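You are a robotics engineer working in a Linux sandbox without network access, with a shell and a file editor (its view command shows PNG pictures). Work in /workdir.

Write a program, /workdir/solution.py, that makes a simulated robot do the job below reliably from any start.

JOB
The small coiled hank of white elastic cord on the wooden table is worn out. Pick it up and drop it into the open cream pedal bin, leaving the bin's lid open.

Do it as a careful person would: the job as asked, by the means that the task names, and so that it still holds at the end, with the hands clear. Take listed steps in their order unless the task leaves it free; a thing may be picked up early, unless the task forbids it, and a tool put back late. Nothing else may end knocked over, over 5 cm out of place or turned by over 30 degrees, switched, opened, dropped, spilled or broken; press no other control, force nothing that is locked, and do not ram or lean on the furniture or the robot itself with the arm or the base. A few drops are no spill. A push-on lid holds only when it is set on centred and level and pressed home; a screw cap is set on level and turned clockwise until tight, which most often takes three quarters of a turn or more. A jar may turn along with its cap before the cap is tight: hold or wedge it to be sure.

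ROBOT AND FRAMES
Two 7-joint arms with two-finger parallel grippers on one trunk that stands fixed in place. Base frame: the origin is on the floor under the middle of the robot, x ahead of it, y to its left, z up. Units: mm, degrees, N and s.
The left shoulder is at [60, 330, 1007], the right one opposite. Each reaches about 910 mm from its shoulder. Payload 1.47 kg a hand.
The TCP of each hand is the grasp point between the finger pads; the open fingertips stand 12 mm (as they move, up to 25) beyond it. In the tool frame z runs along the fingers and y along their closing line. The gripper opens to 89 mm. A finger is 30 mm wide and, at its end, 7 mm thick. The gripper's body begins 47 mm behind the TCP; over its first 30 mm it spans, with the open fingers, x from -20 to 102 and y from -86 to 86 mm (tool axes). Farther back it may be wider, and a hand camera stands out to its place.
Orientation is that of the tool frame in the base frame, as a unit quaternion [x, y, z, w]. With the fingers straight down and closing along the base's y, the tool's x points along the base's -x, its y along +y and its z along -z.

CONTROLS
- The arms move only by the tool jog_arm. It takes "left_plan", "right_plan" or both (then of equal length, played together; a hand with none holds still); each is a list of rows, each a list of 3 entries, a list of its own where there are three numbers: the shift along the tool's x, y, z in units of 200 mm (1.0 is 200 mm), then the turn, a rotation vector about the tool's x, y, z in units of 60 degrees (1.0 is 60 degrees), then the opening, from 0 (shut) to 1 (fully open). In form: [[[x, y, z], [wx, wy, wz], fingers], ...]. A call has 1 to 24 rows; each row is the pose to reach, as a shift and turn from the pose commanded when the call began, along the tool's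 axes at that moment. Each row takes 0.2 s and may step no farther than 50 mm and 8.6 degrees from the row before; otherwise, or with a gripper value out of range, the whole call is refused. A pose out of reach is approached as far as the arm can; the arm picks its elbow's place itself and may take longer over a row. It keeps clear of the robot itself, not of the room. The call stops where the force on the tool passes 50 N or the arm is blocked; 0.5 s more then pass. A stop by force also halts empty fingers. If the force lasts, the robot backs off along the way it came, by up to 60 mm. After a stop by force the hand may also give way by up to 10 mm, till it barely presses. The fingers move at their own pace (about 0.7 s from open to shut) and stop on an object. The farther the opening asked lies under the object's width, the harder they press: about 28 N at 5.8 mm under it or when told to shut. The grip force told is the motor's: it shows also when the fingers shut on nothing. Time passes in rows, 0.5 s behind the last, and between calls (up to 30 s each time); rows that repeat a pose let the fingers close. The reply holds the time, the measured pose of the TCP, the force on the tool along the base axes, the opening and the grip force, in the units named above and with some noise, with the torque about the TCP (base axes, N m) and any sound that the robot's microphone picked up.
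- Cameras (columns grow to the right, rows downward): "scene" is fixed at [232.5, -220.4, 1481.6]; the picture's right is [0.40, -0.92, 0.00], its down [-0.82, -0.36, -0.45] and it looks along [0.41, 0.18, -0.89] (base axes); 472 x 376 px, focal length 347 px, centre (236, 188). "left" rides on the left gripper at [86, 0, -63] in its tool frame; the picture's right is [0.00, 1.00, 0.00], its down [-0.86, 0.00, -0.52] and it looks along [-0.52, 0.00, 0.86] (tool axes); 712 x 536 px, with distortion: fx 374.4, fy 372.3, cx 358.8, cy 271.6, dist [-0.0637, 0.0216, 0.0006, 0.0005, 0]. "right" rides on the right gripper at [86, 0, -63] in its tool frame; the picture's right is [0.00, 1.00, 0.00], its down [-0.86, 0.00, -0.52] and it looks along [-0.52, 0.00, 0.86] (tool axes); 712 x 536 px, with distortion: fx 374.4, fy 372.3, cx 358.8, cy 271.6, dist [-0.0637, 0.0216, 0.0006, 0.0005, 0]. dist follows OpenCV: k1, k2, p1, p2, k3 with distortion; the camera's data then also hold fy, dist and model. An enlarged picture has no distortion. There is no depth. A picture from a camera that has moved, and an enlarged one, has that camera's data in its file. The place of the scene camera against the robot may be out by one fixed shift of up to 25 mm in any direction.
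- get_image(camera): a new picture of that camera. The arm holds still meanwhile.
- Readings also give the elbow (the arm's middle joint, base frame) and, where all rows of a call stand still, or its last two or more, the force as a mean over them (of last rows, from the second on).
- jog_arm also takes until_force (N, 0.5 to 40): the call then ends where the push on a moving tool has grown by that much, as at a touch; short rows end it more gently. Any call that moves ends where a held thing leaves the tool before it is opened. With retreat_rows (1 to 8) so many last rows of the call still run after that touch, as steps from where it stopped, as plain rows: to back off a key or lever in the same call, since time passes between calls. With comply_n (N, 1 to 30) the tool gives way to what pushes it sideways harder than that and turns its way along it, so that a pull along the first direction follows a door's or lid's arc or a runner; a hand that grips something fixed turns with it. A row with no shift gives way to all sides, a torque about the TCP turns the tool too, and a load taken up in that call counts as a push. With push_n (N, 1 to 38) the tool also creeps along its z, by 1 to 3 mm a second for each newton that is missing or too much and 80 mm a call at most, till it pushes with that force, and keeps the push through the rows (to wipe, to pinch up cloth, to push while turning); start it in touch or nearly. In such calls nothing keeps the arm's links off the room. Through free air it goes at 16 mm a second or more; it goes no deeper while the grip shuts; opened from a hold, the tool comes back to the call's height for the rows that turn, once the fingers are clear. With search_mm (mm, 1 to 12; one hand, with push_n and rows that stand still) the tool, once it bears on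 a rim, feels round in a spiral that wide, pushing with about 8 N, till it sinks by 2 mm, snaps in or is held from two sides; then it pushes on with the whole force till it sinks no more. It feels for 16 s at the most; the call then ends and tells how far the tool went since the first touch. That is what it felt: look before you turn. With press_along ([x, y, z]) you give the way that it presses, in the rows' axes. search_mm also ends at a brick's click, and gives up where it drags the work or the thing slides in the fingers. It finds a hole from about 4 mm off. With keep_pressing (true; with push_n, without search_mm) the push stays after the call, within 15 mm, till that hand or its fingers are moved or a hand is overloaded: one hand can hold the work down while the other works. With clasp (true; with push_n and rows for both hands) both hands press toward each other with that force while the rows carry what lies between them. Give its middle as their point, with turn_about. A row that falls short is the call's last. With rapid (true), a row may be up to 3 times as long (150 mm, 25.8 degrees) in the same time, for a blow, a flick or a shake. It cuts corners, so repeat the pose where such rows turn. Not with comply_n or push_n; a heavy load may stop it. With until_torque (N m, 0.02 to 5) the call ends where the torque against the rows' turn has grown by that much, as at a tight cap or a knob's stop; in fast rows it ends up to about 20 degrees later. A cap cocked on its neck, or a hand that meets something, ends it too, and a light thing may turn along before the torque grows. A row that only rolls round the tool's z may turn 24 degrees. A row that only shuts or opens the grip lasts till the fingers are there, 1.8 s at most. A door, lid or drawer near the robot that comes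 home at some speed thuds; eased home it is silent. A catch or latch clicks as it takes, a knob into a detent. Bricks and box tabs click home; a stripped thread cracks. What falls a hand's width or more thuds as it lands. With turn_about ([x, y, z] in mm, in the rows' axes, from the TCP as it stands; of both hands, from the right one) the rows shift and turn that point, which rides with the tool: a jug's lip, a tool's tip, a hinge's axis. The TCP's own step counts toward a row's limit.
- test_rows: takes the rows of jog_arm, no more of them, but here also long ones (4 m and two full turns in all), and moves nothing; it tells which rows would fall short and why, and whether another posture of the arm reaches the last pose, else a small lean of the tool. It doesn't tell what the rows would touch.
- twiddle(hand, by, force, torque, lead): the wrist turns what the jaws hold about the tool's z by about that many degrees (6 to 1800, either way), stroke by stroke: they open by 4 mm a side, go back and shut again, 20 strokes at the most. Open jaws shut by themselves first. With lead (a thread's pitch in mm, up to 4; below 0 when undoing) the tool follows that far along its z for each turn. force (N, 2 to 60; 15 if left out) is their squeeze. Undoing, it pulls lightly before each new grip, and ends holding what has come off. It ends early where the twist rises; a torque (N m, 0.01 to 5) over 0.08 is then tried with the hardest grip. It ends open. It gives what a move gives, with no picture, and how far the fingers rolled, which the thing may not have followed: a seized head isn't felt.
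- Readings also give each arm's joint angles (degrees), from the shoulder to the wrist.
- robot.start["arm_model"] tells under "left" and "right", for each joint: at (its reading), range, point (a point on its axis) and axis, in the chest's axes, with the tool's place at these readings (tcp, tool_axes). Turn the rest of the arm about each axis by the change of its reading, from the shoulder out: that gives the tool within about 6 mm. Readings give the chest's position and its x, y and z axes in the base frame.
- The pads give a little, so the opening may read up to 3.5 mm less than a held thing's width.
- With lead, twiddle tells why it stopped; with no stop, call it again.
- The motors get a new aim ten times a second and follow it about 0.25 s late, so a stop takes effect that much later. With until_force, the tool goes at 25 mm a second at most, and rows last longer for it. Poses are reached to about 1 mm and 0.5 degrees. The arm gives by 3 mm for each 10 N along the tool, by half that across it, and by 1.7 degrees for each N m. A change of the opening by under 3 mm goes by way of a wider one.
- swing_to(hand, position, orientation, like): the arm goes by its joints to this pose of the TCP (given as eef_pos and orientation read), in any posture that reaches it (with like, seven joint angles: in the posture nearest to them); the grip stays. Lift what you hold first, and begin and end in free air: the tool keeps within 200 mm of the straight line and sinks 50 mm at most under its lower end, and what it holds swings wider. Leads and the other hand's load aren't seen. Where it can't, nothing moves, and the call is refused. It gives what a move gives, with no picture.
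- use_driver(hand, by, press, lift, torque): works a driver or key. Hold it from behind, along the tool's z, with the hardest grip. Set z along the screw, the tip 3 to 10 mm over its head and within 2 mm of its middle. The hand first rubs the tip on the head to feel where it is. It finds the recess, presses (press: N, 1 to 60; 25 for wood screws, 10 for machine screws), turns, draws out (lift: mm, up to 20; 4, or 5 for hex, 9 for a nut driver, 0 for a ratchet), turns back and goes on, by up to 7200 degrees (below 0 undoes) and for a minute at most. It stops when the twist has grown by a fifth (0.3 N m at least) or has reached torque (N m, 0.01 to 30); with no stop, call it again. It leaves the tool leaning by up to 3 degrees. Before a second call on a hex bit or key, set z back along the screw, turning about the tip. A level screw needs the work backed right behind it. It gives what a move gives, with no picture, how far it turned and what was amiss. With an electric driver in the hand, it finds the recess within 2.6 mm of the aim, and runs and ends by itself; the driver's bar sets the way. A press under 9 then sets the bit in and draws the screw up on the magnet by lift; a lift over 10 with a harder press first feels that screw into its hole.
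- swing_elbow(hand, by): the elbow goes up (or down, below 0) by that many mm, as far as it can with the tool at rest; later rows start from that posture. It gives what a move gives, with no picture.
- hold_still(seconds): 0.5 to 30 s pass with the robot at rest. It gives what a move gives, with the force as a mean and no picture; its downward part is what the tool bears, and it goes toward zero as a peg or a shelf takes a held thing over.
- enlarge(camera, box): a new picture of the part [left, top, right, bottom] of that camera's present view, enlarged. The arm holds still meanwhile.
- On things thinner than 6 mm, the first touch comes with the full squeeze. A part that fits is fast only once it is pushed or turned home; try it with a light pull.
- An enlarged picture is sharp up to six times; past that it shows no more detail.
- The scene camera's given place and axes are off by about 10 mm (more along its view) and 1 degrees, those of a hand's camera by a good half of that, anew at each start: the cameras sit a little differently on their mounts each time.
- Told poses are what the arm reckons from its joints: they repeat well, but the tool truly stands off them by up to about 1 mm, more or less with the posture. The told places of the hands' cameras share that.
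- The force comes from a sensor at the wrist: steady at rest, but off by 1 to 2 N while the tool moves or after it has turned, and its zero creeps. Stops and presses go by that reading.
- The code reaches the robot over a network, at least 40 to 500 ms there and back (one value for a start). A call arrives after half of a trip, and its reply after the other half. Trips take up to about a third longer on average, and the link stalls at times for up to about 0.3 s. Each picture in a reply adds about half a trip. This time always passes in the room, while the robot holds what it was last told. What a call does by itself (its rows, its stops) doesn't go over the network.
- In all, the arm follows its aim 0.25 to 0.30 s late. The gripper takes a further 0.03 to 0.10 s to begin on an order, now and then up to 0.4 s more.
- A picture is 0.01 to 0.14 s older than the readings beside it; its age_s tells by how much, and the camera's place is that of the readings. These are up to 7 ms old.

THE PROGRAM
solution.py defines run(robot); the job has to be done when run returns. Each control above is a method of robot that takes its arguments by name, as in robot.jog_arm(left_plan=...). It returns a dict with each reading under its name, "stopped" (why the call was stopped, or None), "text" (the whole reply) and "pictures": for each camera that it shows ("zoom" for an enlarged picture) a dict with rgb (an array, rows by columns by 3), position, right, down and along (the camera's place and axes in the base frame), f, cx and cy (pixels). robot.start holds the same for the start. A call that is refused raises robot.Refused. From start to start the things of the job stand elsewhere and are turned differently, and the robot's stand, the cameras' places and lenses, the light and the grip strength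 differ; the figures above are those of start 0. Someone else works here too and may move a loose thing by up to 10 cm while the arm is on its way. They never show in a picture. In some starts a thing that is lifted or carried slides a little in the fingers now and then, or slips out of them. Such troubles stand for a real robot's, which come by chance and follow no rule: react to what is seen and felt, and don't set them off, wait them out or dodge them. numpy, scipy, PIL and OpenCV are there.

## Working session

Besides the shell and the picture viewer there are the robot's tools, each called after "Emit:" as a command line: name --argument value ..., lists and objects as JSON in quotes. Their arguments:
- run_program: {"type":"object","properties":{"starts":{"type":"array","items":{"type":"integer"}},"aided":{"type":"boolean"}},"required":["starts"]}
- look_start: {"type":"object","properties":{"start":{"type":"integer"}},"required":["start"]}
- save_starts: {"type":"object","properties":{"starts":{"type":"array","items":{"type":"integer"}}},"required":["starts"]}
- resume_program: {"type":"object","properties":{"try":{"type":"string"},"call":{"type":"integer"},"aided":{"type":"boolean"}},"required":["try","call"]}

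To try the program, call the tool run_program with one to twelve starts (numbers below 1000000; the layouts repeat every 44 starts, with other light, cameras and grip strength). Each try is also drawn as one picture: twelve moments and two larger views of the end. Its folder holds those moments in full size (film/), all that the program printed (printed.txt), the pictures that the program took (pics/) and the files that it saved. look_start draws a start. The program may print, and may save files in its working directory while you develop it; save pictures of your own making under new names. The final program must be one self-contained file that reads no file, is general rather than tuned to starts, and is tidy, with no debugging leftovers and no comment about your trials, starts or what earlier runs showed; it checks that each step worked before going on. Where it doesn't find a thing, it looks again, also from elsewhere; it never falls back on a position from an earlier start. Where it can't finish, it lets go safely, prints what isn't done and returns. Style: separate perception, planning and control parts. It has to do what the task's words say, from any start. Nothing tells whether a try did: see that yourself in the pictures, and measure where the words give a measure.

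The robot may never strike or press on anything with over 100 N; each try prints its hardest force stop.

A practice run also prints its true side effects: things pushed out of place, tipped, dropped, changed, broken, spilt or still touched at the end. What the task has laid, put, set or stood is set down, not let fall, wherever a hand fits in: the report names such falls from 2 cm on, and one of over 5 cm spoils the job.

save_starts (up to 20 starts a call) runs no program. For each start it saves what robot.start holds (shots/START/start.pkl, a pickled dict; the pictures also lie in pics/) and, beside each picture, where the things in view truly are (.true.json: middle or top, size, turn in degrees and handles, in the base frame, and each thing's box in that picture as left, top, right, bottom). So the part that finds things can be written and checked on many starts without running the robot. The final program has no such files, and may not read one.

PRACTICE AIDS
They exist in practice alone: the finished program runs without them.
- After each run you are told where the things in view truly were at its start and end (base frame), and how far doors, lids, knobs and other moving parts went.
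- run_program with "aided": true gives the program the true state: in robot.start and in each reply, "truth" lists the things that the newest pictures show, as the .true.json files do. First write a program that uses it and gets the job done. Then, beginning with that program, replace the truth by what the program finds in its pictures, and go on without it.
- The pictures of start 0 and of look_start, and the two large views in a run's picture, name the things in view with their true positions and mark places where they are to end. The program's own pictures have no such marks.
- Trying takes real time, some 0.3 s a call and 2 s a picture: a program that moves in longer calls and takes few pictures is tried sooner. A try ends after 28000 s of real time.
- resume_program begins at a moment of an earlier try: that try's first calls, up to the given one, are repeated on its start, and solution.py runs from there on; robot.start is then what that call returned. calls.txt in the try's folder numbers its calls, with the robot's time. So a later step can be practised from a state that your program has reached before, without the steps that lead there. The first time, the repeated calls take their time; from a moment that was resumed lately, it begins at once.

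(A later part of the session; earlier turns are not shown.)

```bash
cd /workdir && cat src/r_arm.py src/s_job.py
```

```text
# ------------------------------------------------------------------------------------------------- control

FIRM_GRIP = 6.0  # N
GRIP_STIFFNESS = 3.3  # N for each mm that the asked gap lies under the hank's width
SLACK_GRIP = 1.0
GRAZING_FORCE = 0.6
SETTLING_TIME = 1.2


class Halt(Exception):
    """The job can't go on; the message says why."""


def enlarged(robot, camera, view, points):
    """A view of the part of a camera's present view that shows these points, at most six times enlarged."""
    pixels = view.project(points).reshape(-1, 2)
    half = view.size / 2 * np.clip((np.ptp(pixels, axis=0) / view.size).max(), 1 / 6, 1)
    middle = np.clip((pixels.min(0) + pixels.max(0)) / 2, half, view.size - half)
    reply = robot.enlarge(camera=camera, box=[int(edge) for edge in (*(middle - half), *(middle + half))])
    return View(reply["pictures"]["zoom"], view.tool, view.gap, view.shift)


class Arm:
    """One arm with its gripper and camera."""

    def __init__(self, robot, hand):
        self.robot, self.hand, self.readings = robot, hand, robot.start
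        self.aim, self.asked_gap, self.roll = self.frame, OPEN_GAP, 0.0
        camera = View(robot.start["pictures"][hand]).frame
        self.tool_in_camera = camera.inverse.then(self.frame)
        self.camera_shift, self.finger_views = np.zeros(3), []

    def read(self, name):
        return np.array(self.readings[f"{self.hand}_{name}"], float)

    @property
    def frame(self):
        return Frame(self.read("eef_pos"), Rotation.from_quat(self.read("orientation")).as_matrix())

    @property
    def pose(self):
        """The pose that the arm aims at; the last joint tells on which turn its heading lies."""
        _, across, along = (self.aim.axes @ Rotation.from_euler("z", -self.roll, degrees=True).as_matrix()).T
        rough = bearing(SHOULDERS[self.hand], self.aim.origin) + SIDES[self.hand] * self.read("joint angles")[6]
        heading = rough + wrap(np.degrees(np.arctan2(across[0], -across[1])) - rough)
        tilt = np.degrees(np.arctan2(along @ level(heading), -along[2]))
        return Pose(self.aim.carry((0, 0, TIP_SHUT)), heading, tilt, self.roll)

    def _arrived(self, readings, aim):
        """Take in the outcome of a move and tell whether it reached its aim."""
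        self.readings = readings
        arrived = not readings["stopped"] and np.linalg.norm(self.frame.origin - aim.origin) < 10
        self.aim = aim if arrived else self.frame
        return arrived

    def _jog(self, frames, **options):
        steps = [self.aim.inverse.then(frame) for frame in frames]
        rows = [[(step.origin / 200).tolist(), (Rotation.from_matrix(step.axes).as_rotvec(degrees=True) / 60).tolist(),
                 self.asked_gap / FULL_GAP] for step in steps]
        try:
            return self._arrived(self.robot.jog_arm(**{f"{self.hand}_plan": rows}, **options), frames[-1])
        except self.robot.Refused:
            return False

    def settle(self):
        """Let the arm come to rest; later moves are reckoned from where it really is."""
        self.readings = self.robot.hold_still(seconds=SETTLING_TIME)
        self.aim = self.frame

    def follow(self, poses, stride=47.0, **options):
        """Move through the poses and tell whether the last one was reached."""
        frames = [pose.frame for pose in paced([self.pose, *poses], stride)]
        return all(self._jog(frames[first:first + 24], **options) for first in range(0, len(frames), 24))

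    def dash(self, poses):
        """Move briskly, one rapid row to each pose."""
        return self._jog([pose.frame for pose in poses], rapid=True)

    def swing(self, pose):
        """Go through free air to the pose, in an elbow-up posture."""
        side, frame = SIDES[self.hand], pose.frame
        direction = float(bearing(SHOULDERS[self.hand], frame.origin))
        posture = [-side * direction, 15, 0, 105, 0, 55, float(side * wrap(pose.heading - direction))]
        try:
            readings = self.robot.swing_to(hand=self.hand, position=frame.origin.tolist(), like=posture,
                                           orientation=Rotation.from_matrix(frame.axes).as_quat().tolist())
        except self.robot.Refused:
            return self.follow([pose])
        return self._arrived(readings, frame)

    def rise(self, terrain=None):
        """Go up to the height where the hand is clear of everything."""
        pose = self.pose
        if pose.tip[2] < LOOK_HEIGHT - 20 and not self.follow(plan_rise(self.hand, pose, terrain)):
            raise Halt(f"the {self.hand} hand can't get clear")

    def park(self, terrain=None):
        """Take the hand out of the other one's way and out of the scene camera's view."""
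        parked = parking_pose(self.hand)
        if np.linalg.norm(self.pose.tip - parked.tip) > 20:
            self.rise(terrain)
            if not self.swing(parked):
                raise Halt(f"the {self.hand} hand can't be parked")

    def touch_down(self):
        """Sink gently from about the carrying height; return the height of the ground that is felt, or None."""
        self.follow([self.pose.raised(-CARRY_HEIGHT - 24)], stride=3.0, until_force=3)
        if not self.readings["stopped"]:
            return None
        return self.frame.carry((-FINGER_WIDTH / 2, 0, tip_beyond(self.read("finger_gap"))))[2]

    def set_gap(self, gap):
        self.asked_gap = float(gap)
        self._jog([self.aim] * 3)

    def _graze(self, free):
        """Sink in small steps until the fingertips barely touch; `free` is the upward force that is read in the air."""
        for step, most in ((-0.4, 16), (0.3, 6)):
            for _ in range(most):
                if (self.read("force")[2] - free > GRAZING_FORCE) == (step < 0):
                    break
                self._jog([self.pose.raised(step).frame] * 3)

    def pinch(self, pose, width):
        """From a pose just off the ground, seat something about this wide between the pads and grip it firmly."""
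        self.follow([pose])
        self.settle()
        self.follow([pose])
        self.set_gap(width + 10)
        free, gap = self.read("force")[2], width - 1.5
        self._graze(free)
        for _ in range(16):
            self.set_gap(gap + 4)  # small steps would be lost in the gripper's play
            self.set_gap(gap)
            force = self.read("grip_force")
            if self.read("force")[2] - free > 4 * GRAZING_FORCE:
                self.follow([self.pose.raised(0.4)])
            elif force > FIRM_GRIP:
                return True
            gap += np.clip((force - FIRM_GRIP - 1) / GRIP_STIFFNESS, -1.2, 0)
            if self.read("finger_gap") < np.clip(width - 5, 15.5, 21):
                break
        return False

    def holds(self):
        """Whether something is between the pads; a slack grip is read a second time."""
        if self.read("grip_force") < SLACK_GRIP:
            self._jog([self.aim] * 2)
        return self.read("grip_force") >= SLACK_GRIP

    def look(self, at_rest=True):
        """A picture from the hand's camera, whose place is corrected by the opened fingers that it shows."""
        if at_rest:
            self.settle()
        view = View(self.robot.get_image(camera=self.hand)["pictures"][self.hand], gap=self.read("finger_gap"))
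        view.tool = view.frame.then(self.tool_in_camera)
        if abs(view.gap - OPEN_GAP) < 1:
            self.finger_views = self.finger_views[-2:] + [view]
            shift = mounting_error(self.finger_views)
            self.camera_shift = self.camera_shift if shift is None else shift
        view.shift = self.camera_shift
        return view


class Job:
    """The steps of the job, each one checked, and what has been learnt about the room."""
    MOST_ATTEMPTS = 20
    MOST_RELAYS = 3
    MOST_MISSES = 2  # at one place, before the hank is nudged

    def __init__(self, robot):
        self.robot = robot
        self.arms = {hand: Arm(robot, hand) for hand in SHOULDERS}
        self.clouds, self.terrain, self.bin, self.empty_bin = {}, None, None, None
        self.table_height = USUAL_TABLE_HEIGHT
        self.hand, self.place = None, None  # the hand whose turn it is, and where the hank is expected
        self.relays, self.misses = 0, []

    def do(self):
        for arm in self.arms.values():
            arm.set_gap(OPEN_GAP)
            arm.rise()
        self.find_bin()
        for _ in range(self.MOST_ATTEMPTS):
            hank, plan = self.choose_plan()
            if hank is None or self.attempt(hank, plan):
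                return
        raise Halt("the hank could not be held all the way to the bin")

    def choose_plan(self):
        """The hank and a plan for it, after a fresh look at the whole room if need be; neither if it is in the bin."""
        for afresh in (False, True):
            if afresh:
                self.clouds, self.terrain = {}, None
                self.find_bin()
            hank = self.look_for_hank()
            if hank is None:
                return None, None
            self.terrain = Terrain(self.clouds.values(), self.bin, self.table_height)
            missed = [pose for lie, pose in self.misses if lie.lies_as(hank, 10)]
            for tight_spot in (None, hank.centre):
                self.terrain.tight_spot = tight_spot
                plan = plan_job(hank, self.terrain, self.hand, missed, self.relays < self.MOST_RELAYS)
                if plan:
                    return hank, plan
        raise Halt("neither hand has a free way to the hank and on to the bin")

    def attempt(self, hank, plan):
        """Carry out the plan as far as it works; tell whether the hank ended in the bin."""
        if plan.hand != self.hand:
            self.survey(plan.hand, hank.centre)
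        arm, self.hand = self.arms[plan.hand], plan.hand
        misses_here = sum(span(lie.centre, hank.centre) < 12 for lie, _ in self.misses)
        if misses_here >= self.MOST_MISSES and self.nudge(arm, hank):
            self.misses.clear()
            return False
        if not self.pick_up(arm, hank, plan.poses[0]):
            self.misses.append((hank, plan.poses[0]))
            return False
        if plan.next_hand is None:
            return self.drop(arm, plan)
        self.relay(arm, plan.poses)
        self.hand, self.place, self.relays = plan.next_hand, arm.pose.tip, self.relays + 1
        return False

    def park(self, but=None):
        for hand, arm in self.arms.items():
            if hand != but:
                arm.park(self.terrain)

    def scene(self):
        return View(self.robot.get_image(camera="scene")["pictures"]["scene"])

    def survey(self, hand, target):
        """Take a stereo pair from above the target; return its last view and its surface points."""
        self.park(but=hand)
        arm, (first_pose, second_pose) = self.arms[hand], stereo_poses(hand, target)
        arm.rise(self.terrain)
        if not arm.swing(first_pose):
            raise Halt(f"the {hand} hand was stopped on its way to look")
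        first = arm.look()
        if not arm.follow([second_pose]):
            raise Halt(f"the {hand} hand was stopped while it looked")
        second = arm.look()
        first.shift = second.shift
        points = stereo_points(first, second)
        self.clouds[(hand, *np.round(target[:2] / 100))] = points  # a new look at a place replaces the old one
        return second, points

    def find_bin(self):
        """Check from above what looks like the bin to the scene camera, then search the whole floor ahead."""
        self.park()
        for place in bin_mouths(self.scene(), WORK_MIDDLE, WORK_RADIUS, 0.3)[:3] + SEARCH_PLACES:
            for _ in range(2):
                view, points = self.survey(nearest_hand(place), place)
                found = (confirm_bin(mouth, points) for mouth in bin_mouths(view, place, 400, 0.5))
                self.bin = next(filter(None, found), None)
                if self.bin is None:
                    break
                if span(self.bin.centre, place) < 100:
                    self.empty_bin = self.look_into_bin()
                    return
                place = self.bin.centre
        raise Halt("the open bin was not found")

    def likely_places(self):
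        """Where to look for the hank and with which hand, in turn; ends early if it shows in the bin."""
        if self.place is not None:
            yield self.hand, self.place
            if self.shows_in_bin():
                return
        self.park()
        scene = self.scene()
        for spot, _ in pink_spots(scene, at_height(WORK_MIDDLE, self.table_height), WORK_RADIUS, 6, 0.03):
            hank = find_hank(enlarged(self.robot, "scene", scene, spot), spot, 40)
            if hank:
                yield nearest_hand(hank.centre), hank.centre
        for place in SEARCH_PLACES:
            yield nearest_hand(place), place
        raise Halt("the hank was found neither on the table nor in the bin")

    def look_for_hank(self):
        """The hank, with a hand standing above it, or None if it already lies in the bin."""
        for hand, place in self.likely_places():
            hank = self.survey_hank(hand, at_height(place, self.table_height))
            if hank and span(hank.centre, place) > 100:
                hank = self.survey_hank(hand, hank.centre)
            if hank:
                if self.terrain is None:
                    self.survey(hand, 0.6 * hank.centre + 0.2 * (SHOULDERS[hand] + self.bin.centre))
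                self.hand, self.place = hand, hank.centre
                return hank
        return None

    def survey_hank(self, hand, place):
        """The hank near this place, or None; the first look at it also measures the table's height."""
        view, points = self.survey(hand, place)
        if self.terrain is not None:
            return hank_on_ground(view, levelled(points, self.table_height), place)
        hank = hank_on_ground(view, points, place)
        if hank:
            self.table_height = table_level(points, hank)
        return hank

    def pick_up(self, arm, hank, start):
        """Grasp the hank in the orientation of `start` and lift it; on failure the hand ends open, over the table."""
        def goal(height=0.0):
            return grasp_pose(hank, start.heading, start.tilt).raised(height)

        def sighted(height, tolerance):
            again = find_hank(arm.look(), at_height(hank.centre, height), 40)
            return again if again and again.lies_as(hank, tolerance) else None

        way, expected_ground = plan_travel(arm.hand, arm.pose, goal(CARRY_HEIGHT), self.terrain), hank.ground
        if not (way and arm.follow(way) and (hank := sighted(hank.centre[2], 25))):
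            return False
        above = goal(CARRY_HEIGHT)
        ground = arm.touch_down() if arm.follow([above]) else None
        if ground is not None and (hank := sighted(ground + HANK_THICKNESS / 2, 14)):
            above = goal(CARRY_HEIGHT)
            if arm.pinch(goal(), hank.width(start.heading + 90)):
                self.table_height += ground - expected_ground
                if arm.follow([above]) and arm.holds():
                    return True
        arm.set_gap(OPEN_GAP)
        arm.follow([above])
        return False

    def nudge(self, arm, hank):
        """Push the hank off whatever it leans on, so that it lies flat; tell whether the fingers could get at it."""
        sweep = plan_nudge(arm.hand, hank, self.terrain)
        way = sweep and plan_travel(arm.hand, arm.pose, sweep[0].raised(CARRY_HEIGHT), self.terrain)
        if not (way and arm.follow(way)):
            return False
        arm.set_gap(4)
        if arm.touch_down() is not None and arm.follow([arm.pose.raised(GROUND_CLEARANCE)]):
            arm.follow([replace(sweep[1], tip=at_height(sweep[1].tip, arm.pose.tip[2]))], stride=4.0, until_force=4)
        arm.follow([arm.pose.raised(CARRY_HEIGHT)])
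        arm.set_gap(OPEN_GAP)
        return True

    def set_down(self, arm):
        """Lay what the hand still holds on the table below it and come up again with open fingers."""
        above = arm.pose
        if arm.holds():
            arm.touch_down()
        arm.set_gap(OPEN_GAP)
        arm.follow([above])

    def relay(self, arm, poses):
        if not arm.follow(poses[1:]):
            arm.follow(way_back(poses, arm.pose))
        self.set_down(arm)

    def drop(self, arm, plan):
        """Carry the hank to the bin and let it go low over the mouth; tell whether it shows in there.

        The floor is out of reach, so it is crossed briskly: should the hank slip there, it flies on into the bin.
        """
        approach, crossing, descent = plan.legs
        legs = (lambda: arm.follow(approach), lambda: arm.dash(crossing),
                lambda: self.bin_still_there(arm) and arm.follow(descent[1:]))
        if all(leg() and arm.holds() for leg in legs):
            arm.set_gap(OPEN_GAP)
            landed = band_shows_in(self.bin, self.bin_bottom(arm))
            arm.follow(way_back(descent, arm.pose))
            return landed or self.shows_in_bin()
        if arm.holds():
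            arm.follow(way_back(plan.poses, arm.pose))
            self.set_down(arm)
            self.find_bin()
        else:
            arm.set_gap(OPEN_GAP)
        return False

    def bin_still_there(self, arm):
        for look, tolerance in ((lambda: arm.look(at_rest=False), 25), (self.scene, 45)):
            mouths = bin_mouths(look(), self.bin.centre, 150, 0.4)
            if mouths:
                return span(mouths[0], self.bin.centre) < tolerance
        return False

    def bin_bottom(self, arm):
        return enlarged(self.robot, arm.hand, arm.look(), level_grid(self.bin.bottom, BIN_RADIUS, BIN_RADIUS))

    def look_into_bin(self):
        hand = nearest_hand(self.bin.centre)
        self.survey(hand, self.bin.centre)
        return self.bin_bottom(self.arms[hand])

    def shows_in_bin(self):
        """Whether the hank shows from above, by its band or, if the pedal's bar hides that, by its white cord."""
        view = self.look_into_bin()
        self.empty_bin.shift = view.shift
        return band_shows_in(self.bin, view) or cord_has_come_into(self.bin, self.empty_bin, view)


def run(robot):
    job = Job(robot)
    try:
        job.do()
        print("Done: the hank lies in the bin.")
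    except (Halt, robot.Refused) as reason:
        print(f"Not done: putting the hank into the bin, because {reason}.")
    try:
        job.park()
    except (Halt, robot.Refused) as reason:
        print(f"Not done: parking the hands, because {reason}.")
```

```bash
cd /workdir && cat dev/x15.py dev/t63.py && cat src/e_terrain.py
```

```text
# ---- experiment: handover onto a level pad, then carry about
_SH=[]
def _snap(arm,tag,at=(0,0,0)):
    v=View(arm.robot.start['pictures'][arm.hand]); p=v.project(v.frame.then(arm.tool_in_camera).carry(at))
    r=arm.robot.enlarge(camera=arm.hand,box=[int(p[0]-160),int(min(p[1],416)-120),int(p[0]+160),int(min(p[1],416)+120)]); f=arm.frame
    t=[t for t in r.get('truth',[]) if t['name'][:3]=='ela']
    loc=(np.array(t[0]['centre'])-f.origin)@f.axes if t else None
    _SH.append((tag,r['pictures']['zoom']['rgb'][::2,::2])); _LOG.clear()
    return f"{arm.read('finger_gap')}/{arm.read('grip_force'):.0f}{'' if loc is None else '['+','.join(f'{x:.0f}' for x in loc)+']'}"
def swing_level(arm,pose):
    side=SIDES[arm.hand]; d=float(bearing(SHOULDERS[arm.hand],level_wrist(arm.hand,pose))); inward=float(np.sign(-side*wrap(pose.heading-d)))
    f=pose.frame; r=arm.robot.swing_to(hand=arm.hand,position=f.origin.tolist(),orientation=Rotation.from_matrix(f.axes).as_quat().tolist(),like=[-side*d,0,0,130,130*inward,60,side*pose.roll+25*inward])
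    arm.roll=pose.roll; return arm._arrived(r,f)
def choose(hank,T,giver,taker):
    spots=T.cells[::2,::2][(T.depth_in(T.table)>=100)[::2,::2]]; deep=T.depth_in(T.table)[T.index(spots)]
    seats=(spots+SEAT_HEIGHT*UP)[:,None]; hs=-SIDES[taker]*np.arange(0,121,6.)+0*seats[...,0]; roll=90.*-SIDES[taker]
    tray=tray_pose(seats,hs,roll); give=Pose(seats+13*UP+0*level(hs),hs,np.full(hs.shape,GIVING_TILT))
    ok=level_and_free(taker,tray,T)&in_reach(giver,give,15)&in_the_clear(giver,give,T)&(-SIDES[taker]*wrap(hs-bearing(SHOULDERS[taker],level_wrist(taker,tray)))>0)
    c=np.where(ok,span(seats,hank.centre)/3-deep.clip(0,170)[:,None],NEVER); k=np.unravel_index(c.argmin(),c.shape)
    return (seats[k[0],0],hs[k],roll) if ok.any() else None
def _exp(robot):
    job=Job(robot); _LOG.clear()
    for arm in job.arms.values(): arm.set_gap(OPEN_GAP); arm.rise()
    job.find_bin(); A,B=job.arms['left'],job.arms['right']; done=0
    try:
      for cyc in range(CYCLES):
        hank=job.look_for_hank()
        if hank is None: break
        T=job.terrain=Terrain(job.clouds.values(),job.bin,job.table_height)
        if job.hand!='left': job.survey('left',hank.centre)
        job.hand,job.place='left',hank.centre
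        ch=choose(hank,T,'left','right')
        if ch is None: print('no spot'); break
        seat,b,roll=ch; tray=tray_pose(seat,b,roll)
        start=at_height(hank.centre,hank.ground+45); tips=strides(start,seat+30*UP)
        c=grasp_costs('left',hank,T)+TILTS/20
        poses,cost=Course('left',tips,T,[NEVER]*(len(tips)-1)+[np.where((TILTS==GIVING_TILT)&(np.abs(HEADINGS-b)<31),np.abs(HEADINGS-b)/200,NEVER)],[0.01]*len(tips)).best(c)
        if poses is None: print('no course'); break
        print(cyc,'seat',seat,'b',b,'pick',_short(poses[0]),'give',_short(poses[-1]),f'cost {cost:.2f}')
        wait=replace(tray,tip=tray.tip-170*level(b)); high=replace(wait,tip=at_height(wait.tip,LOOK_HEIGHT))
        if not job.pick_up(A,hank,poses[0]) : print('  no pick'); continue
        G=grasp_pose(hank,poses[0].heading,poses[0].tilt); inhand=(hank.centre-G.tip)@G.axes
        give=poses[-1]; give=replace(give,tip=seat+14.5*UP-give.axes@inhand)
        if not(A.follow([*poses[1:-1],give.raised(15)]) and A.holds()): print('  lost on the way'); job.place=A.pose.tip; A.set_gap(OPEN_GAP); continue
        B.asked_gap=FULL_GAP; ok=swing_level(B,high) and B.follow([wait,tray]); print('  B',ok,B.read('joint angles'),B.frame.origin-tray.frame.origin,B.readings['stopped'],'held',A.holds(), A.read('finger_gap'))
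        ok=A.follow([give]); print('  A',ok,A.frame.origin-give.frame.origin,A.read('force'),B.read('force'),A.readings['stopped'],A.read('grip_force'))
        lowy=-np.sign(B.frame.axes[2,1])*40; out=[_snap(B,f'{cyc} over',(0,lowy,0))]
        A.set_gap(A.read('finger_gap')+10); out.append(_snap(B,f'{cyc} laid',(0,lowy,0)))
        away=replace(give,tip=give.tip+15*UP+70*level(b)); A.follow([replace(give,tip=give.tip-20*give.axes[:,2]),away]); A.set_gap(OPEN_GAP); A.follow(plan_travel('left',A.pose,overhead_pose('left',seat+250*level(b)),T))
        B.set_gap(4); B.set_gap(4); out.append(_snap(B,f'{cyc} shut')); job.place=seat
        if B.holds():
            t0=B.readings['time_s']
            for leg in range(LEGS):
                ok=B.follow([replace(tray,tip=tray.tip+d,heading=b+t) for d,t in ((50*level(b+90)+40*UP,0),(-60*level(b)+130*UP,0),(-20*level(b+90)-40*level(b)+20*UP,-5),(0,0))],stride=STEP)
                out.append(_snap(B,f'{cyc} leg {leg}')+('' if ok else 'STOP:'+str(B.readings['stopped'])[-60:]))
                if not B.holds(): out.append('LOST'); break
            out.append(f"t{B.readings['time_s']-t0:.0f}"); done+=1
        print('  ',' '.join(out))
        B.follow([tray.raised(-20)]); T2=replace(tray.raised(15),roll=roll*2); B.follow([tray.raised(15),T2]); B.roll=T2.roll; B.set_gap(OPEN_GAP); B.follow([tray.raised(15)]); B.roll=roll
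        B.follow([wait,high]); B.swing(parking_pose('right')); B.roll=0.
        if done>=WANT: break
    except Halt as e: print('halt',e)
    finally: pickle.dump(_SH,open('shots.pkl','wb'))
_run=_exp
_print=print; _OUT=open('res.txt','w')
def print(*a,file=_OUT,flush=True): _print(*a,file=file,flush=True)
CYCLES,WANT,LEGS,STEP=8,2,8,40.
from t57 import *
def layouts():
    out={}
    for st,r in runs(56,57,58,63,64):
        try: P=pickle.load(open(r+'/plans.pkl','rb'))
        except: continue
        out[st%44]=(st,P[0])
    return [out[k] for k in sorted(out)]
def beam(T): T.top[(T.cells[...,0]<=140)&(np.abs(T.cells[...,1])<=460)]=740
if __name__=='__main__':
  H=np.arange(-180,180,6.); Z=np.arange(865,480,-25.)
  for st,p in layouts():
    T=terr(p); beam(T); c=T.bin.centre; s=f'{st%44:2d} bin {c[:2].round()} lid {T.bin.lid_side}'
    for h in ('right','left'):
        best={}
        for off in [0*UP,*(45*level(np.arange(0,360,60.)))]:
          for roll in (90,-90):
            tips=(c+off)*(1,1,0)+Z[:,None,None]*UP+20*level(H); P=Pose(tips,H+0*Z[:,None],90.,roll)
            free=np.logical_and.accumulate(level_and_free(h,P,T),0)&level_and_free(h,replace(P,roll=roll*1.5),T)&level_and_free(h,replace(P,roll=roll*1.9),T)
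            low=np.where(free,Z[:,None],999).min(0); inward=-SIDES[h]*wrap(H-bearing(SHOULDERS[h],level_wrist(h,P)[0]))>0
            for k,m in (('in',inward),('out',~inward)):
                best[k]=np.minimum(best.get(k,999),np.where(m,low,999))
        s+=f' | {h[0]} '+' '.join(f"{k} {v.min():.0f} ({(v<570).sum()*6}deg {H[v<570].mean() if (v<570).any() else 0:.0f})" for k,v in best.items())
    print(s)
def hank_on_ground(view, points, around):
    """The hank in a view from above, at the height that the surface points give to the ground round it, or None."""
    hank = find_hank(view, around, 400)
    if hank is None:
        return None
    points = points[(span(points, hank.centre) < 100) & (np.abs(points[:, 2] - around[2]) < 80)]
    heights = points[span(points, hank.centre) < 40, 2]
    if len(heights) < 100:
        return None
    hank = find_hank(view, at_height(hank.centre, np.median(heights) + HANK_THICKNESS / 2), 60)
    return hank and replace(hank, surroundings=points)


def table_plane(points, height):
    """Slopes and offset of the bare table top near this height, or None if the points show too little of it."""
    flat = points[np.abs(points[:, 2] - height) < 30][::7]
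    if len(flat) < 4000:
        return None
    terms = np.c_[flat[:, :2], np.ones(len(flat))]
    errors = flat[:, 2] - np.percentile(flat[:, 2], 25)
    for tolerance in (5, 4, 3, 3, 2):
        close = np.abs(errors) < tolerance
        plane = np.linalg.lstsq(terms[close], flat[close, 2], rcond=None)[0]
        errors = flat[:, 2] - terms @ plane
    return plane


def table_level(points, hank):
    """Height of the bare table top at the hank, which may lie higher, on something else."""
    plane = table_plane(points, hank.ground)
    return hank.ground if plane is None else float(hank.centre[:2] @ plane[:2] + plane[2])


def levelled(points, table_height):
    """The points, set so that the table top is level and at this height if they show enough of it."""
    plane = table_plane(points, table_height)
    return points if plane is None else points + (table_height - points[:, :2] @ plane[:2] - plane[2])[:, None] * UP


class Terrain:
    """A height map of the room in front of the robot; everything counts as solid down to the floor."""
    CELL = 10.0
    CORNER = np.array([0.0, -1000.0])
    SHAPE = (140, 200)
    OWN_TRUNK = 210.0  # what lies behind this x is the robot itself
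    BRINK = 100.0  # a hank that slips nearer than this to the table's edge may bounce off it

    def __init__(self, clouds, bin_, table_height):
        self.bin, self.tight_spot = bin_, None
        self.cells = np.stack([*(np.indices(self.SHAPE) * self.CELL + self.CORNER[:, None, None]),
                               np.full(self.SHAPE, table_height)], -1)
        self.top = np.zeros(self.SHAPE)
        self.bare = np.zeros(self.SHAPE, bool)
        for points in clouds:
            self._add(levelled(points[points[:, 0] > self.OWN_TRUNK], table_height), table_height)
        self.table = self._convex_part(np.abs(self.top - table_height) < 25)
        self.top[self.table] = np.maximum(self.top[self.table], table_height)
        self.bare = ndimage.binary_closing(self.bare, iterations=3) & self.table & (self.top < table_height + 8)
        for edge in (bin_.rim, bin_.lid_edge):
            np.maximum.at(self.top, self.index(edge), edge[:, 2])
        self._sphere_floors = {}

    def index(self, points):
        cells = np.round((np.asarray(points)[..., :2] - self.CORNER) / self.CELL).astype(int)
        return tuple(np.clip(cells[..., axis], 0, self.SHAPE[axis] - 1) for axis in (0, 1))

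    def _add(self, points, table_height):
        """Enter one cloud, apart from the bin, whose shape is known."""
        points = points[(span(points, self.bin.centre) > 220) | (points[:, 2] > LID_LEVEL + BIN_RADIUS + 50)]
        cell = np.ravel_multi_index(self.index(points), self.SHAPE)
        order = np.lexsort((-points[:, 2], cell))
        cells, first, count = np.unique(cell[order], return_index=True, return_counts=True)
        cells, tops = cells[count > 8], points[order[first[count > 8] + 8], 2]
        self.top.flat[cells] = np.maximum(self.top.flat[cells], tops)
        self.bare.flat[cells] |= np.abs(tops - table_height) < 5

    def _convex_part(self, mask):
        labels, count = ndimage.label(ndimage.binary_opening(mask))
        hull = np.zeros(self.SHAPE, np.uint8)
        if count:
            largest = labels == 1 + np.bincount(labels.ravel())[1:].argmax()
            cv2.fillConvexPoly(hull, cv2.convexHull(cv2.findNonZero(largest.astype(np.uint8))), 1)
        return hull > 0

    def _lowest_centres(self, radius):
        if radius not in self._sphere_floors:
            reach = int(radius / self.CELL)
            squares = radius ** 2 - (self.CELL ** 2 * (np.indices((2 * reach + 1,) * 2) - reach) ** 2).sum(0)
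            self._sphere_floors[radius] = ndimage.grey_dilation(self.top, footprint=squares > 0,
                                                                structure=np.sqrt(np.abs(squares)))
        return self._sphere_floors[radius]

    def clears(self, centres, radius):
        """Which spheres of this radius stay off everything; round the tight spot they give up most of their margin."""
        cells, heights = self.index(centres), centres[..., 2]
        clear = heights > self._lowest_centres(radius)[cells]
        if self.tight_spot is not None:
            clear |= (span(centres, self.tight_spot) < 100) & (heights > self._lowest_centres(radius - 15)[cells])
        return clear

    def depth_in(self, region):
        return ndimage.distance_transform_edt(region) * self.CELL

    def slip_risk(self):
        """How bad it is if the hank slips above each cell: harmless on bare table or in the bin, worst on the floor."""
        risk = np.interp(self.depth_in(self.table), (10, 50, self.BRINK), (1.0, 0.35, 0.06))
        risk += self.table * np.interp(self.depth_in(self.bare | ~self.table), (20, 60), (0.2, 0))
        return np.where(span(self.cells, self.bin.centre) < BIN_RADIUS - 30, 0.06, risk)
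```

```bash
cd /workdir && cat src/a_view.py src/b_stereo.py src/c_hank.py src/d_bin.py && cat dev/dbg.py && cat dev/summ.py dev/lib.py dev/sub.py
```

```text
# ---------------------------------------------------------------------------------------------- perception

class View:
    """A picture with its camera. A hand camera's view also has the tool's frame, its gap and its mounting error."""

    def __init__(self, picture, tool=None, gap=OPEN_GAP, shift=(0.0, 0.0, 0.0)):
        self.rgb = np.ascontiguousarray(picture["rgb"])
        self.axes = np.array([picture["right"], picture["down"], picture["along"]], float)
        self.frame = Frame(np.array(picture["position"], float), self.axes.T)  # as told
        self.focal = np.array([picture["f"], picture.get("fy", picture["f"])], float)
        self.centre = np.array([picture["cx"], picture["cy"]], float)
        self.dist = np.array(picture.get("dist", np.zeros(5)), float)
        self.size = np.array(self.rgb.shape[1::-1])
        self.tool, self.gap, self.shift = tool, gap, np.array(shift, float)

    @property
    def origin(self):
        return self.frame.carry(self.shift)

    def project(self, points):
        """Pixels of base-frame points, far outside the picture for those behind or beside the lens."""
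        local = (np.asarray(points, float) - self.origin) @ self.axes.T
        depth = np.maximum(local[..., 2], 0.2 * np.hypot(local[..., 0], local[..., 1]) + 1e-6)
        x, y = local[..., 0] / depth, local[..., 1] / depth
        r2 = np.minimum(x * x + y * y, 2)  # the lens model holds only within the picture
        k1, k2, p1, p2, k3 = self.dist
        gain = 1 + r2 * (k1 + r2 * (k2 + r2 * k3))
        u = x * gain + 2 * p1 * x * y + p2 * (r2 + 2 * x * x)
        v = y * gain + 2 * p2 * x * y + p1 * (r2 + 2 * y * y)
        return np.stack([u, v], -1) * self.focal + self.centre

    def sample(self, image, points):
        """Values of an image of this view at a two-dimensional array of base-frame points."""
        return cv2.remap(image, self.project(points).astype(np.float32), None, cv2.INTER_LINEAR,
                         borderMode=cv2.BORDER_REPLICATE)

    def colours(self, points):
        return self.sample(self.rgb.astype(np.float32), points)

    def shows(self, points, margin=1.5):
        """Which of a two-dimensional array of points lie in the picture and not behind the camera's own hand."""
        mask = np.zeros(self.rgb.shape[:2], np.uint8)
        mask[2:-2, 2:-2] = 255
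        if self.tool is not None:
            inner, half = self.gap / 2 - margin, FINGER_WIDTH / 2 + margin
            end = tip_beyond(self.gap) + margin
            section = [(inner, end), (inner + 8 + 2 * margin, end), (inner + 16 + 2 * margin, -6),
                       (inner + 45, -30), (inner, -30)]
            fingers = [[(x, side * y, z) for x in (half, -half) for y, z in section] for side in (1, -1)]
            palm = [(x, y, z) for x in (-20, 22 + margin) for y in (-75, 75) for z in (-44, -60)]
            for part in (*fingers, palm):
                cv2.fillConvexPoly(mask, cv2.convexHull(self.project(self.tool.carry(part)).astype(np.int32)), 0)
        return self.sample(mask, points) == 255


def mounting_error(views):
    """How far a hand camera sits from its told place, along the picture's axes, or None if that isn't clear.

    It is the shift that best lays the outline of the opened fingertips on their dark image in these views.
    """
    view = views[-1]
    brightest = np.max([np.log(other.rgb.mean(2, dtype=np.float32) + 10) for other in views], axis=0)
    brightest = cv2.GaussianBlur(brightest, (0, 0), 1.0)
    pad, back, front = OPEN_GAP / 2, OPEN_GAP / 2 + 7.5, 12.0
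    edges = np.array([((x, pad, TIP_OPEN - 0.5), (0, -1, 0)) for x in np.linspace(-11, 9, 6)]
                     + [((front, y, TIP_OPEN), (0.7, 0, 0.7)) for y in np.linspace(pad + 2.5, back - 1, 6)]
                     + [((front, back, z), (0, 1, 0)) for z in np.linspace(TIP_OPEN - 11, TIP_OPEN - 2, 4)])
    points, outward = np.concatenate([edges, edges * (1, -1, 1)]).transpose(1, 0, 2)
    shift, contrast = np.zeros(3), 0.0
    for reach, step, depth in ((18, 1.2, 1.2), (1.5, 0.25, 0.6)):
        offsets = np.arange(-reach, reach + step / 2, step)
        shifts = shift + np.stack(np.meshgrid(offsets, offsets, offsets), -1).reshape(-1, 3)
        moved = ((shifts - view.shift) @ view.axes)[:, None]
        outside, inside = (view.sample(brightest, view.tool.carry(points + way * outward) - moved)
                           for way in (depth, -depth))
        contrasts = np.minimum(outside - inside, 1.3).mean(1)
        shift, contrast = shifts[contrasts.argmax()], contrasts.max()
    return shift if contrast > 0.3 else None


def stereo_points(first, second):
    """Surface points from two views of a hand camera that moved to its right between them."""
    base = np.linalg.norm(second.origin - first.origin)
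    right = (second.origin - first.origin) / base
    down = np.cross(first.axes[2], right)
    down /= np.linalg.norm(down)
    focal, (width, height), reach = first.focal[0], first.size, 144
    u, v = np.meshgrid(np.arange(width + reach, dtype=np.float32), np.arange(height, dtype=np.float32))
    rays = np.stack([u - reach - width / 2, v - height / 2, np.full_like(u, focal)], -1) / focal
    rays = rays @ np.array([right, down, np.cross(right, down)])
    pair = [cv2.GaussianBlur(view.colours(view.origin + rays), (0, 0), 0.8) for view in (first, second)]
    matcher = cv2.StereoSGBM_create(0, reach, 7, P1=600, P2=5000, disp12MaxDiff=1, preFilterCap=31, uniquenessRatio=12,
                                    speckleWindowSize=250, speckleRange=1, mode=cv2.STEREO_SGBM_MODE_HH)
    disparity = matcher.compute(*(image.astype(np.uint8) for image in pair)).astype(np.float32) / 16
    points = first.origin + rays * (focal * base / np.maximum(disparity, 1))[..., None]

    # Blank surfaces match anywhere, so only sizeable patches of matches whose fine detail agrees are kept.
    a, b = (grey - cv2.GaussianBlur(grey, (0, 0), 4) for grey in (image.mean(2) for image in pair))
    b = cv2.remap(b, u - disparity, v, cv2.INTER_LINEAR)
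    ab, aa, bb = (cv2.blur(product, (13, 13)) for product in (a * b, a * a, b * b))
    sound = (ab > 0.6 * np.sqrt(np.abs(aa * bb))) & first.shows(points, margin=3) & second.shows(points, margin=3)
    patches, _ = cv2.filterSpeckles((16 * disparity * sound).astype(np.int16), 0, 400, 32)
    return points[patches > 16 * 4]


def turned(shape, yaw, side):
    return shape[..., :1] * level(yaw) + side * shape[..., 1:] * level(yaw + 90)


@dataclass
class Hank:
    centre: np.ndarray
    yaw: float
    side: int  # 1 the usual way up, -1 turned over
    score: float = 0.0
    surroundings: np.ndarray = None  # surface points round it; None for bare table

    @property
    def outline(self):
        return self.centre + turned(HANK_OUTLINE, self.yaw, self.side)

    @property
    def ground(self):
        return self.centre[2] - HANK_THICKNESS / 2

    def relief(self, places):
        """How far the surface at these places near the hank stands above the ground that it lies on."""
        if self.surroundings is None:
            return np.zeros(places.shape[:-1])
        nearest = cKDTree(self.surroundings[:, :2]).query(places[..., :2], k=15)[1]
        return np.median(self.surroundings[nearest, 2], axis=-1) - self.ground

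    def width(self, direction):
        return float(np.ptp(self.outline @ level(direction)))

    def lies_as(self, other, distance):
        return (span(self.centre, other.centre) < distance and self.side == other.side
                and abs(wrap(self.yaw - other.yaw)) < 15)


def pinkness(colours):
    return np.log(colours.astype(np.float32) + 15) @ np.float32([1, -2, 1])


def pink_spots(view, around, radius, count, least_strength):
    """Places and strengths of spots of the band's size, on the level of `around`, that are pinker than all round."""
    step = max(radius / 400, 0.6)
    grid = level_grid(around, radius, step)
    pink = cv2.GaussianBlur(pinkness(view.colours(grid)), (0, 0), 1.5 / step)
    reach = round(10 / step)
    ring = cv2.circle(np.zeros((2 * reach + 1,) * 2, np.uint8), (reach, reach), reach, 1)
    background = np.maximum(cv2.dilate(pink, ring), np.median(pinkness(view.rgb)))
    strength = (pink - background) * (view.shows(grid) & (span(grid, around) < radius))
    peaks = (strength == ndimage.maximum_filter(strength, 3 * reach)) & (strength > least_strength)
    return sorted(zip(grid[peaks], strength[peaks]), key=lambda spot: -spot[1])[:count]


def fit_hank(view, spot):
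    """Best pose of the hank's outline round a pink spot.

    The score is the share of the outline's pattern that colour and texture explain, whatever the hank lies on.
    """
    step, slack = 0.5, 7
    grid = level_grid(spot, 27, step)
    colours = view.colours(grid)
    log = np.log(cv2.GaussianBlur(colours, (0, 0), 1.2) + 15)
    detail = np.abs(np.log(colours[..., 1] + 15) - log[..., 1])
    features = np.dstack([log, np.sqrt(cv2.GaussianBlur(detail, (0, 0), 1.5))])
    used = (span(grid, spot) > 4.5) & (span(grid, spot) < 27) & view.shows(grid)
    if used.sum() < 4000:
        return Hank(spot, 0.0, 1)
    samples = features[used] - features[used].mean(0)
    spread, directions = np.linalg.eigh(samples.T @ samples / len(samples))
    planes = np.zeros((5, *used.shape), np.float32)
    planes[:4, used] = (samples @ directions / np.sqrt(spread + 2e-5)).T
    planes[4] = used
    middle = len(used) // 2 - slack

    def fit(yaw, side):
        pattern = np.zeros((2 * middle + 1,) * 2, np.float32)
        corners = turned(HANK_OUTLINE - HANK_BAND, yaw, side)[:, :2] / step + middle
        cv2.fillPoly(pattern, [np.round(corners * 16).astype(np.int32)], 1.0, shift=4)
        means = np.array([cv2.matchTemplate(plane, pattern, cv2.TM_CCORR) for plane in planes]) / len(samples)
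        scores = (means[:4] ** 2).sum(0) / np.maximum(means[4] * (1 - means[4]), 0.06)
        row, column = np.unravel_index(scores.argmax(), scores.shape)
        band = spot + step * np.array([column - slack, row - slack, 0])
        return Hank(band - turned(HANK_BAND, yaw, side), yaw, side, float(scores.max()))

    best = max((fit(yaw, side) for yaw in range(0, 360, 12) for side in (1, -1)), key=lambda hank: hank.score)
    return max((fit(best.yaw + turn, best.side) for turn in range(-8, 9, 2)), key=lambda hank: hank.score)


def find_hank(view, around, radius):
    """The hank within `radius` of `around`, lying on that level, or None; a vivid band makes up for a poor outline."""
    fits = [(fit_hank(view, spot), strength) for spot, strength in pink_spots(view, around, radius, 4, 0.07)]
    hanks = [hank for hank, strength in fits if hank.score > (0.37 if strength > 0.36 else 0.55)]
    return max(hanks, key=lambda hank: hank.score, default=None)


@dataclass
class Bin:
    centre: np.ndarray  # the middle of the rim
    lid_side: float = None  # bearing of the upright lid from there; None where furniture hides it

    @property
    def rim(self):
        return self.centre + BIN_RADIUS * level(np.arange(0, 360, 3.0))

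    @property
    def bottom(self):
        return at_height(self.centre, BIN_BOTTOM + HANK_THICKNESS / 2)

    @property
    def lid_edge(self):
        if self.lid_side is None:
            return np.empty((0, 3))
        turn = np.radians(np.arange(-20, 201, 3))[:, None]
        middle = at_height(self.centre + LID_OFFSET * level(self.lid_side), LID_LEVEL)
        return middle + BIN_RADIUS * (np.cos(turn) * level(self.lid_side + 90) + np.sin(turn) * UP)


def bin_mouths(view, around, radius, least_score):
    """Middles of dark discs as wide and as high as the bin's mouth, the most convincing first."""
    step, pad = 4.0, 40
    grid = level_grid(at_height(around, BIN_HEIGHT), radius + pad * step, step)
    shown = view.shows(grid)
    light = np.log(cv2.GaussianBlur(view.colours(grid).mean(2), (0, 0), 0.7) + 8)
    dark = np.clip((np.log(np.percentile(view.rgb, 85)) - light - 0.7) / 0.6, 0, 1)

    def beside(image, angle, distance):
        x, y = pad + np.round(level(angle)[:2] * distance / step).astype(int)
        return image[y:y + len(image) - 2 * pad, x:x + len(image) - 2 * pad]

    total, count = 0.0, 0
    for angle in np.arange(0, 360, 7.5):
        inside = np.max([beside(light, angle, BIN_RADIUS - inset) for inset in (14, 24)], axis=0)
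        outside = np.max([beside(light, angle, BIN_RADIUS + outset) for outset in (-2, 2, 8)], axis=0)
        visible = beside(shown, angle, BIN_RADIUS - 24) & beside(shown, angle, BIN_RADIUS + 8)
        total = total + visible * np.clip((outside - inside) / 0.7, 0, 1) * beside(dark, angle, BIN_RADIUS - 19)
        count = count + visible
    scores = cv2.GaussianBlur(total / np.maximum(count, 30), (0, 0), 0.8)
    peaks = (scores == ndimage.maximum_filter(scores, 41)) & (scores > least_score)
    return list(grid[pad:-pad, pad:-pad][peaks][np.argsort(-scores[peaks])])


def confirm_bin(centre, points):
    """The bin with its lid's side, if the surface points show a raised rim round this mouth."""
    near = points[span(points, centre) < 2 * BIN_RADIUS]
    on_rim = (np.abs(span(near, centre) - BIN_RADIUS) < 25) & (np.abs(near[:, 2] - BIN_HEIGHT) < 60)
    if on_rim.sum() < 300:
        return None
    weights = (1, 1, 0.4)
    raised = cKDTree(near[near[:, 2] > BIN_HEIGHT + 50] * weights)

    def support(option):
        return np.clip(1 - raised.query(option.lid_edge * weights)[0] / 40, 0, 1).mean()

    best = max((Bin(centre, float(side)) for side in range(0, 360, 3)), key=support)
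    return best if support(best) > 0.4 else Bin(centre)


def band_shows_in(bin_, view):
    return len(pink_spots(view, bin_.bottom, BIN_RADIUS, 1, 0.18)) > 0


def cord_has_come_into(bin_, before, after):
    """Whether something bright has appeared on the bin's bottom, off the shiny bar, between views from one place."""
    grid = level_grid(bin_.bottom, BIN_RADIUS, 0.5)
    old, new = (cv2.GaussianBlur(np.log(view.colours(grid).mean(2) + 8), (0, 0), 1.0) for view in (before, after))
    inside = (span(grid, bin_.bottom) < BIN_RADIUS - 5) & before.shows(grid) & after.shows(grid)
    widened = cv2.dilate(old, np.ones((5, 5)))
    dull, gain = widened < np.median(old) + 0.4, new - widened - np.median(new - old)
    return np.count_nonzero(inside & dull & (gain > 0.2)) > 40




# ======================= DEBUG (not part of the final program)
import pickle, time
np.set_printoptions(precision=1, suppress=True, linewidth=200)
_LOG=[]; _TR=open('trace.txt','w')
def _t(*a): print(*a,file=_TR,flush=True)
def _short(v):
    if isinstance(v,Hank): return f'Hank({v.centre} yaw {wrap(v.yaw):.0f} side {v.side} sc {v.score:.2f})'
    if isinstance(v,Pose): return f'Pose({v.tip} {v.heading:.0f} {v.tilt:.0f})'
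    if isinstance(v,Plan): return f'Plan({v.hand}>{v.next_hand} cost {v.cost:.2f} n {len(v.poses)} {_short(v.poses[0])}..{_short(v.poses[-1])})'
    if isinstance(v,Bin): return f'Bin({v.centre} {v.lid_side})'
    if isinstance(v,Arm): return v.hand
    if isinstance(v,(list,tuple)): return '['+', '.join(_short(x) for x in v)+']' if len(v)<4 else f'[{len(v)}: ..{_short(v[-1])}]'
    if isinstance(v,np.ndarray): return str(v) if v.size<8 else f'arr{v.shape}'
    if isinstance(v,(float,np.floating)): return f'{v:.1f}'
    if isinstance(v,(View,Terrain,Job)): return ''
    return str(v)
_D=[0]
def _trace(f,name,pre=False,keep=False):
    def g(*a,**k):
        s=f"{'  '*_D[0]}{name}({', '.join(x for x in map(_short,a) if x)})"
        if pre: _t(s+' ...')
        _D[0]+=1
        try: r=f(*a,**k)
        finally: _D[0]-=1
        _t((f"{'  '*_D[0]}{name}" if pre else s)+' -> '+_short(r))
        if keep: _LOG.append((name,[x.__dict__ if isinstance(x,(Hank,Terrain)) else None for x in a][0:1],None))
        return r
    return g
for _n in ['find_hank','confirm_bin','bin_mouths','plan_job','plan_travel','table_level','band_shows_in','cord_has_come_into']: globals()[_n]=_trace(globals()[_n],_n)
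for _n in ['survey','find_bin','look_for_hank','pick_up','nudge','set_down','relay','drop','bin_still_there','shows_in_bin']: setattr(Job,_n,_trace(getattr(Job,_n),_n,True))
for _n in ['follow','dash','touch_down','pinch','holds']: setattr(Arm,_n,_trace(getattr(Arm,_n),_n))
class _Spy:
    def __init__(s,r): s.r=r; s.start=r.start; s.Refused=r.Refused; s.n=0; s.last={k:v for k,v in r.start.items() if k!='pictures'}
    def __getattr__(s,name):
        def call(**k):
            s.n+=1
            try: L=getattr(s.r,name)(**k)
            except s.r.Refused as e: _t('  '*_D[0]+f'#{s.n} {name} REFUSED {e}'); raise
            if name in('get_image','enlarge'):
                _LOG.append((s.n,name,k,L,s.last)); _t('  '*_D[0]+f"#{s.n} {name} {k} "+' '.join(f"T[{t['name'][:3]} {t.get('centre')} {t.get('yaw')}]" for t in L.get('truth',[]) if t['name'][:3] in('ela','ped')))
            else:
                s.last={a:b for a,b in L.items() if a!='pictures'}
                h=s.h=k.get('hand') or ([a[:-5] for a in k if a.endswith('_plan')]+[s.__dict__.get('h','left')])[0]
                ex=[l for l in L['text'].split('\n') if not l.startswith(('left_','right_','chest','time_s')) and 'joints allow' not in l]
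                _t('  '*_D[0]+f"#{s.n} t{L['time_s']} {name} {h} n{len(k.get(h+'_plan',[]))} {L[h+'_eef_pos']} ask {k[h+'_plan'][-1][2]*88.9 if h+'_plan' in k else 0:.1f} gap {L[h+'_finger_gap']} gf {L[h+'_grip_force']} F {L[h+'_force']} el {np.round(L[h+'_elbow'])} {(L['stopped'] or '')[:70]} {[e for e in ex if not e.startswith('stopped')] or ''}")
            return L
        return call
_run=run
def run(robot):
    try: _run(_Spy(robot))
    finally: pickle.dump(_LOG,open('log.pkl','wb'))
_PL=[]; _pj=plan_job
def plan_job(hank,terrain,*a):
    p=_pj(hank,terrain,*a)
    _PL.append(dict(hank=dict(hank.__dict__),terrain={k:v for k,v in terrain.__dict__.items() if k not in('bin','_sphere_floors')},bin=dict(terrain.bin.__dict__),args=[a[0]],poses=p and [dict(q.__dict__) for q in p.poses]))
    pickle.dump(_PL,open('plans.pkl','wb')); return p
import re,sys,glob
for n in sys.argv[1:]:
  for r in sorted(glob.glob(f'/workdir/runs/{int(n):03d}_start*'),key=lambda r:int(r.split('start')[1])):
    L=open(r+'/trace.txt').read().split('\n'); o=[]; last=''
    for l in L:
        s=l.strip()
        if 'jog_arm' in s and 'REFUSED' not in s: last=re.search(r'gap (\S+) gf (\S+)',s).expand(r'\1/\2')
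        if s.startswith('plan_job'):
            m=re.search(r'Plan\((\w)\w*>(\w)\w* cost (\S+) n \d+ Pose\(\[[^]]*\] (\S+) (\S+)\)\.\.Pose\(\[.*?([\d.]+) *\] (\S+) (\S+)\)',s)
            o.append(f'\n     '+','.join(x.split('.')[0] for x in re.search(r'Hank\(\[([^]]*)',s)[1].split())+f' {m[1]}{"" if m[2]=="N" else ">"+m[2]} c{m[3]} h{m[4]} t{m[5]} z{float(m[6]):.0f} t{m[8][:-1]}' if m else 'NOPLAN')
        for k,v in (('pick_up -> False','PICKFAIL'),('drop -> False','DROPFAIL'),('drop -> True','ok'),('bin_still_there -> False','BINMOVED'),('shows_in_bin -> False','notinbin')):
            if s.startswith(k): o.append(v)
        if s.startswith(('band_shows','cord_has')): o.append(s[:4]+'+-'[s.endswith('False')])
        if s.startswith('pinch('): o.append(f'pinch {last}'+'!'*s.endswith('False'))
        if s.startswith('touch_down') and s.endswith('None'): o.append('NOTOUCH')
        if s.startswith('plan_travel') and s.endswith('None'): o.append('NOTRAVEL')
        if 'REFUSED' in s: o.append('REFUSED')
        if 'held thing left' in s: o.append('LEFT@'+re.search(r'\[[^]]*\]',s)[0])
        elif 'stopped' in s and 'force on the tool changed' not in s: o.append('STOP:'+s[s.index('stopped'):][:70])
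        if s.startswith('follow') and s.endswith('False') and 'stopped' not in prev: o.append('SHORT')
        if re.match(r'find_hank.* 28\.5\]',s): o.append('('+s[-8:].strip(')')+')')
        if 'leant' in s: o.append('LEANT:'+s[s.index('leant')-20:][:60])
        prev=s
    print(r.split('/')[-1],f"surveys {sum('survey(' in l for l in L)}",' '.join(o))
from ld import *
import time
for f in sorted(glob.glob('/workdir/src/[0a-q]*.py')): exec(compile(open(f).read(),f,'exec'))
def Tool(last,h): return Frame(np.array(last[h+'_eef_pos']),Rotation.from_quat(last[h+'_orientation']).as_matrix())
def V(d,h=None,shift=(0,0,0)): return View(d['pic'],Tool(d['last'],h) if h else None,d['last'][h+'_finger_gap'] if h else 55,shift)
HK='elastic cord hank'
def draw(T,plan=None,hank=None,s=3):
    c=cv2.applyColorMap(np.interp(T.top,[0,700,740,770,1000],[0,70,100,180,255]).astype(np.uint8),cv2.COLORMAP_TURBO)[:,:,::-1].copy()
    c[T.table&~T.bare]=c[T.table&~T.bare]*.6
    c=cv2.resize(c,None,fx=s,fy=s,interpolation=cv2.INTER_NEAREST)
    px=lambda p:(int((p[1]-T.CORNER[1]+5)/10*s),int((p[0]-T.CORNER[0]+5)/10*s))
    if plan:
        for p in plan.poses: cv2.line(c,px(p.tip),px(p.tip+level(p.heading)*(15+p.tilt*2)),(255,255,255),1); cv2.circle(c,px(p.tip),2,(255,0,0),-1)
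    return np.ascontiguousarray(c[::-1,::-1][20*s:-10*s,15*s:-30*s])
def sub(f,a,b):
    f='/workdir/src/'+f; s=open(f).read(); assert s.count(a)==1,(f,s.count(a),a); open(f,'w').write(s.replace(a,b))
def between(f,a,b,new):
    f='/workdir/src/'+f; s=open(f).read(); i=s.index(a); j=s.index(b,i+1) if b else len(s); open(f,'w').write(s[:i]+new+s[j:])
```

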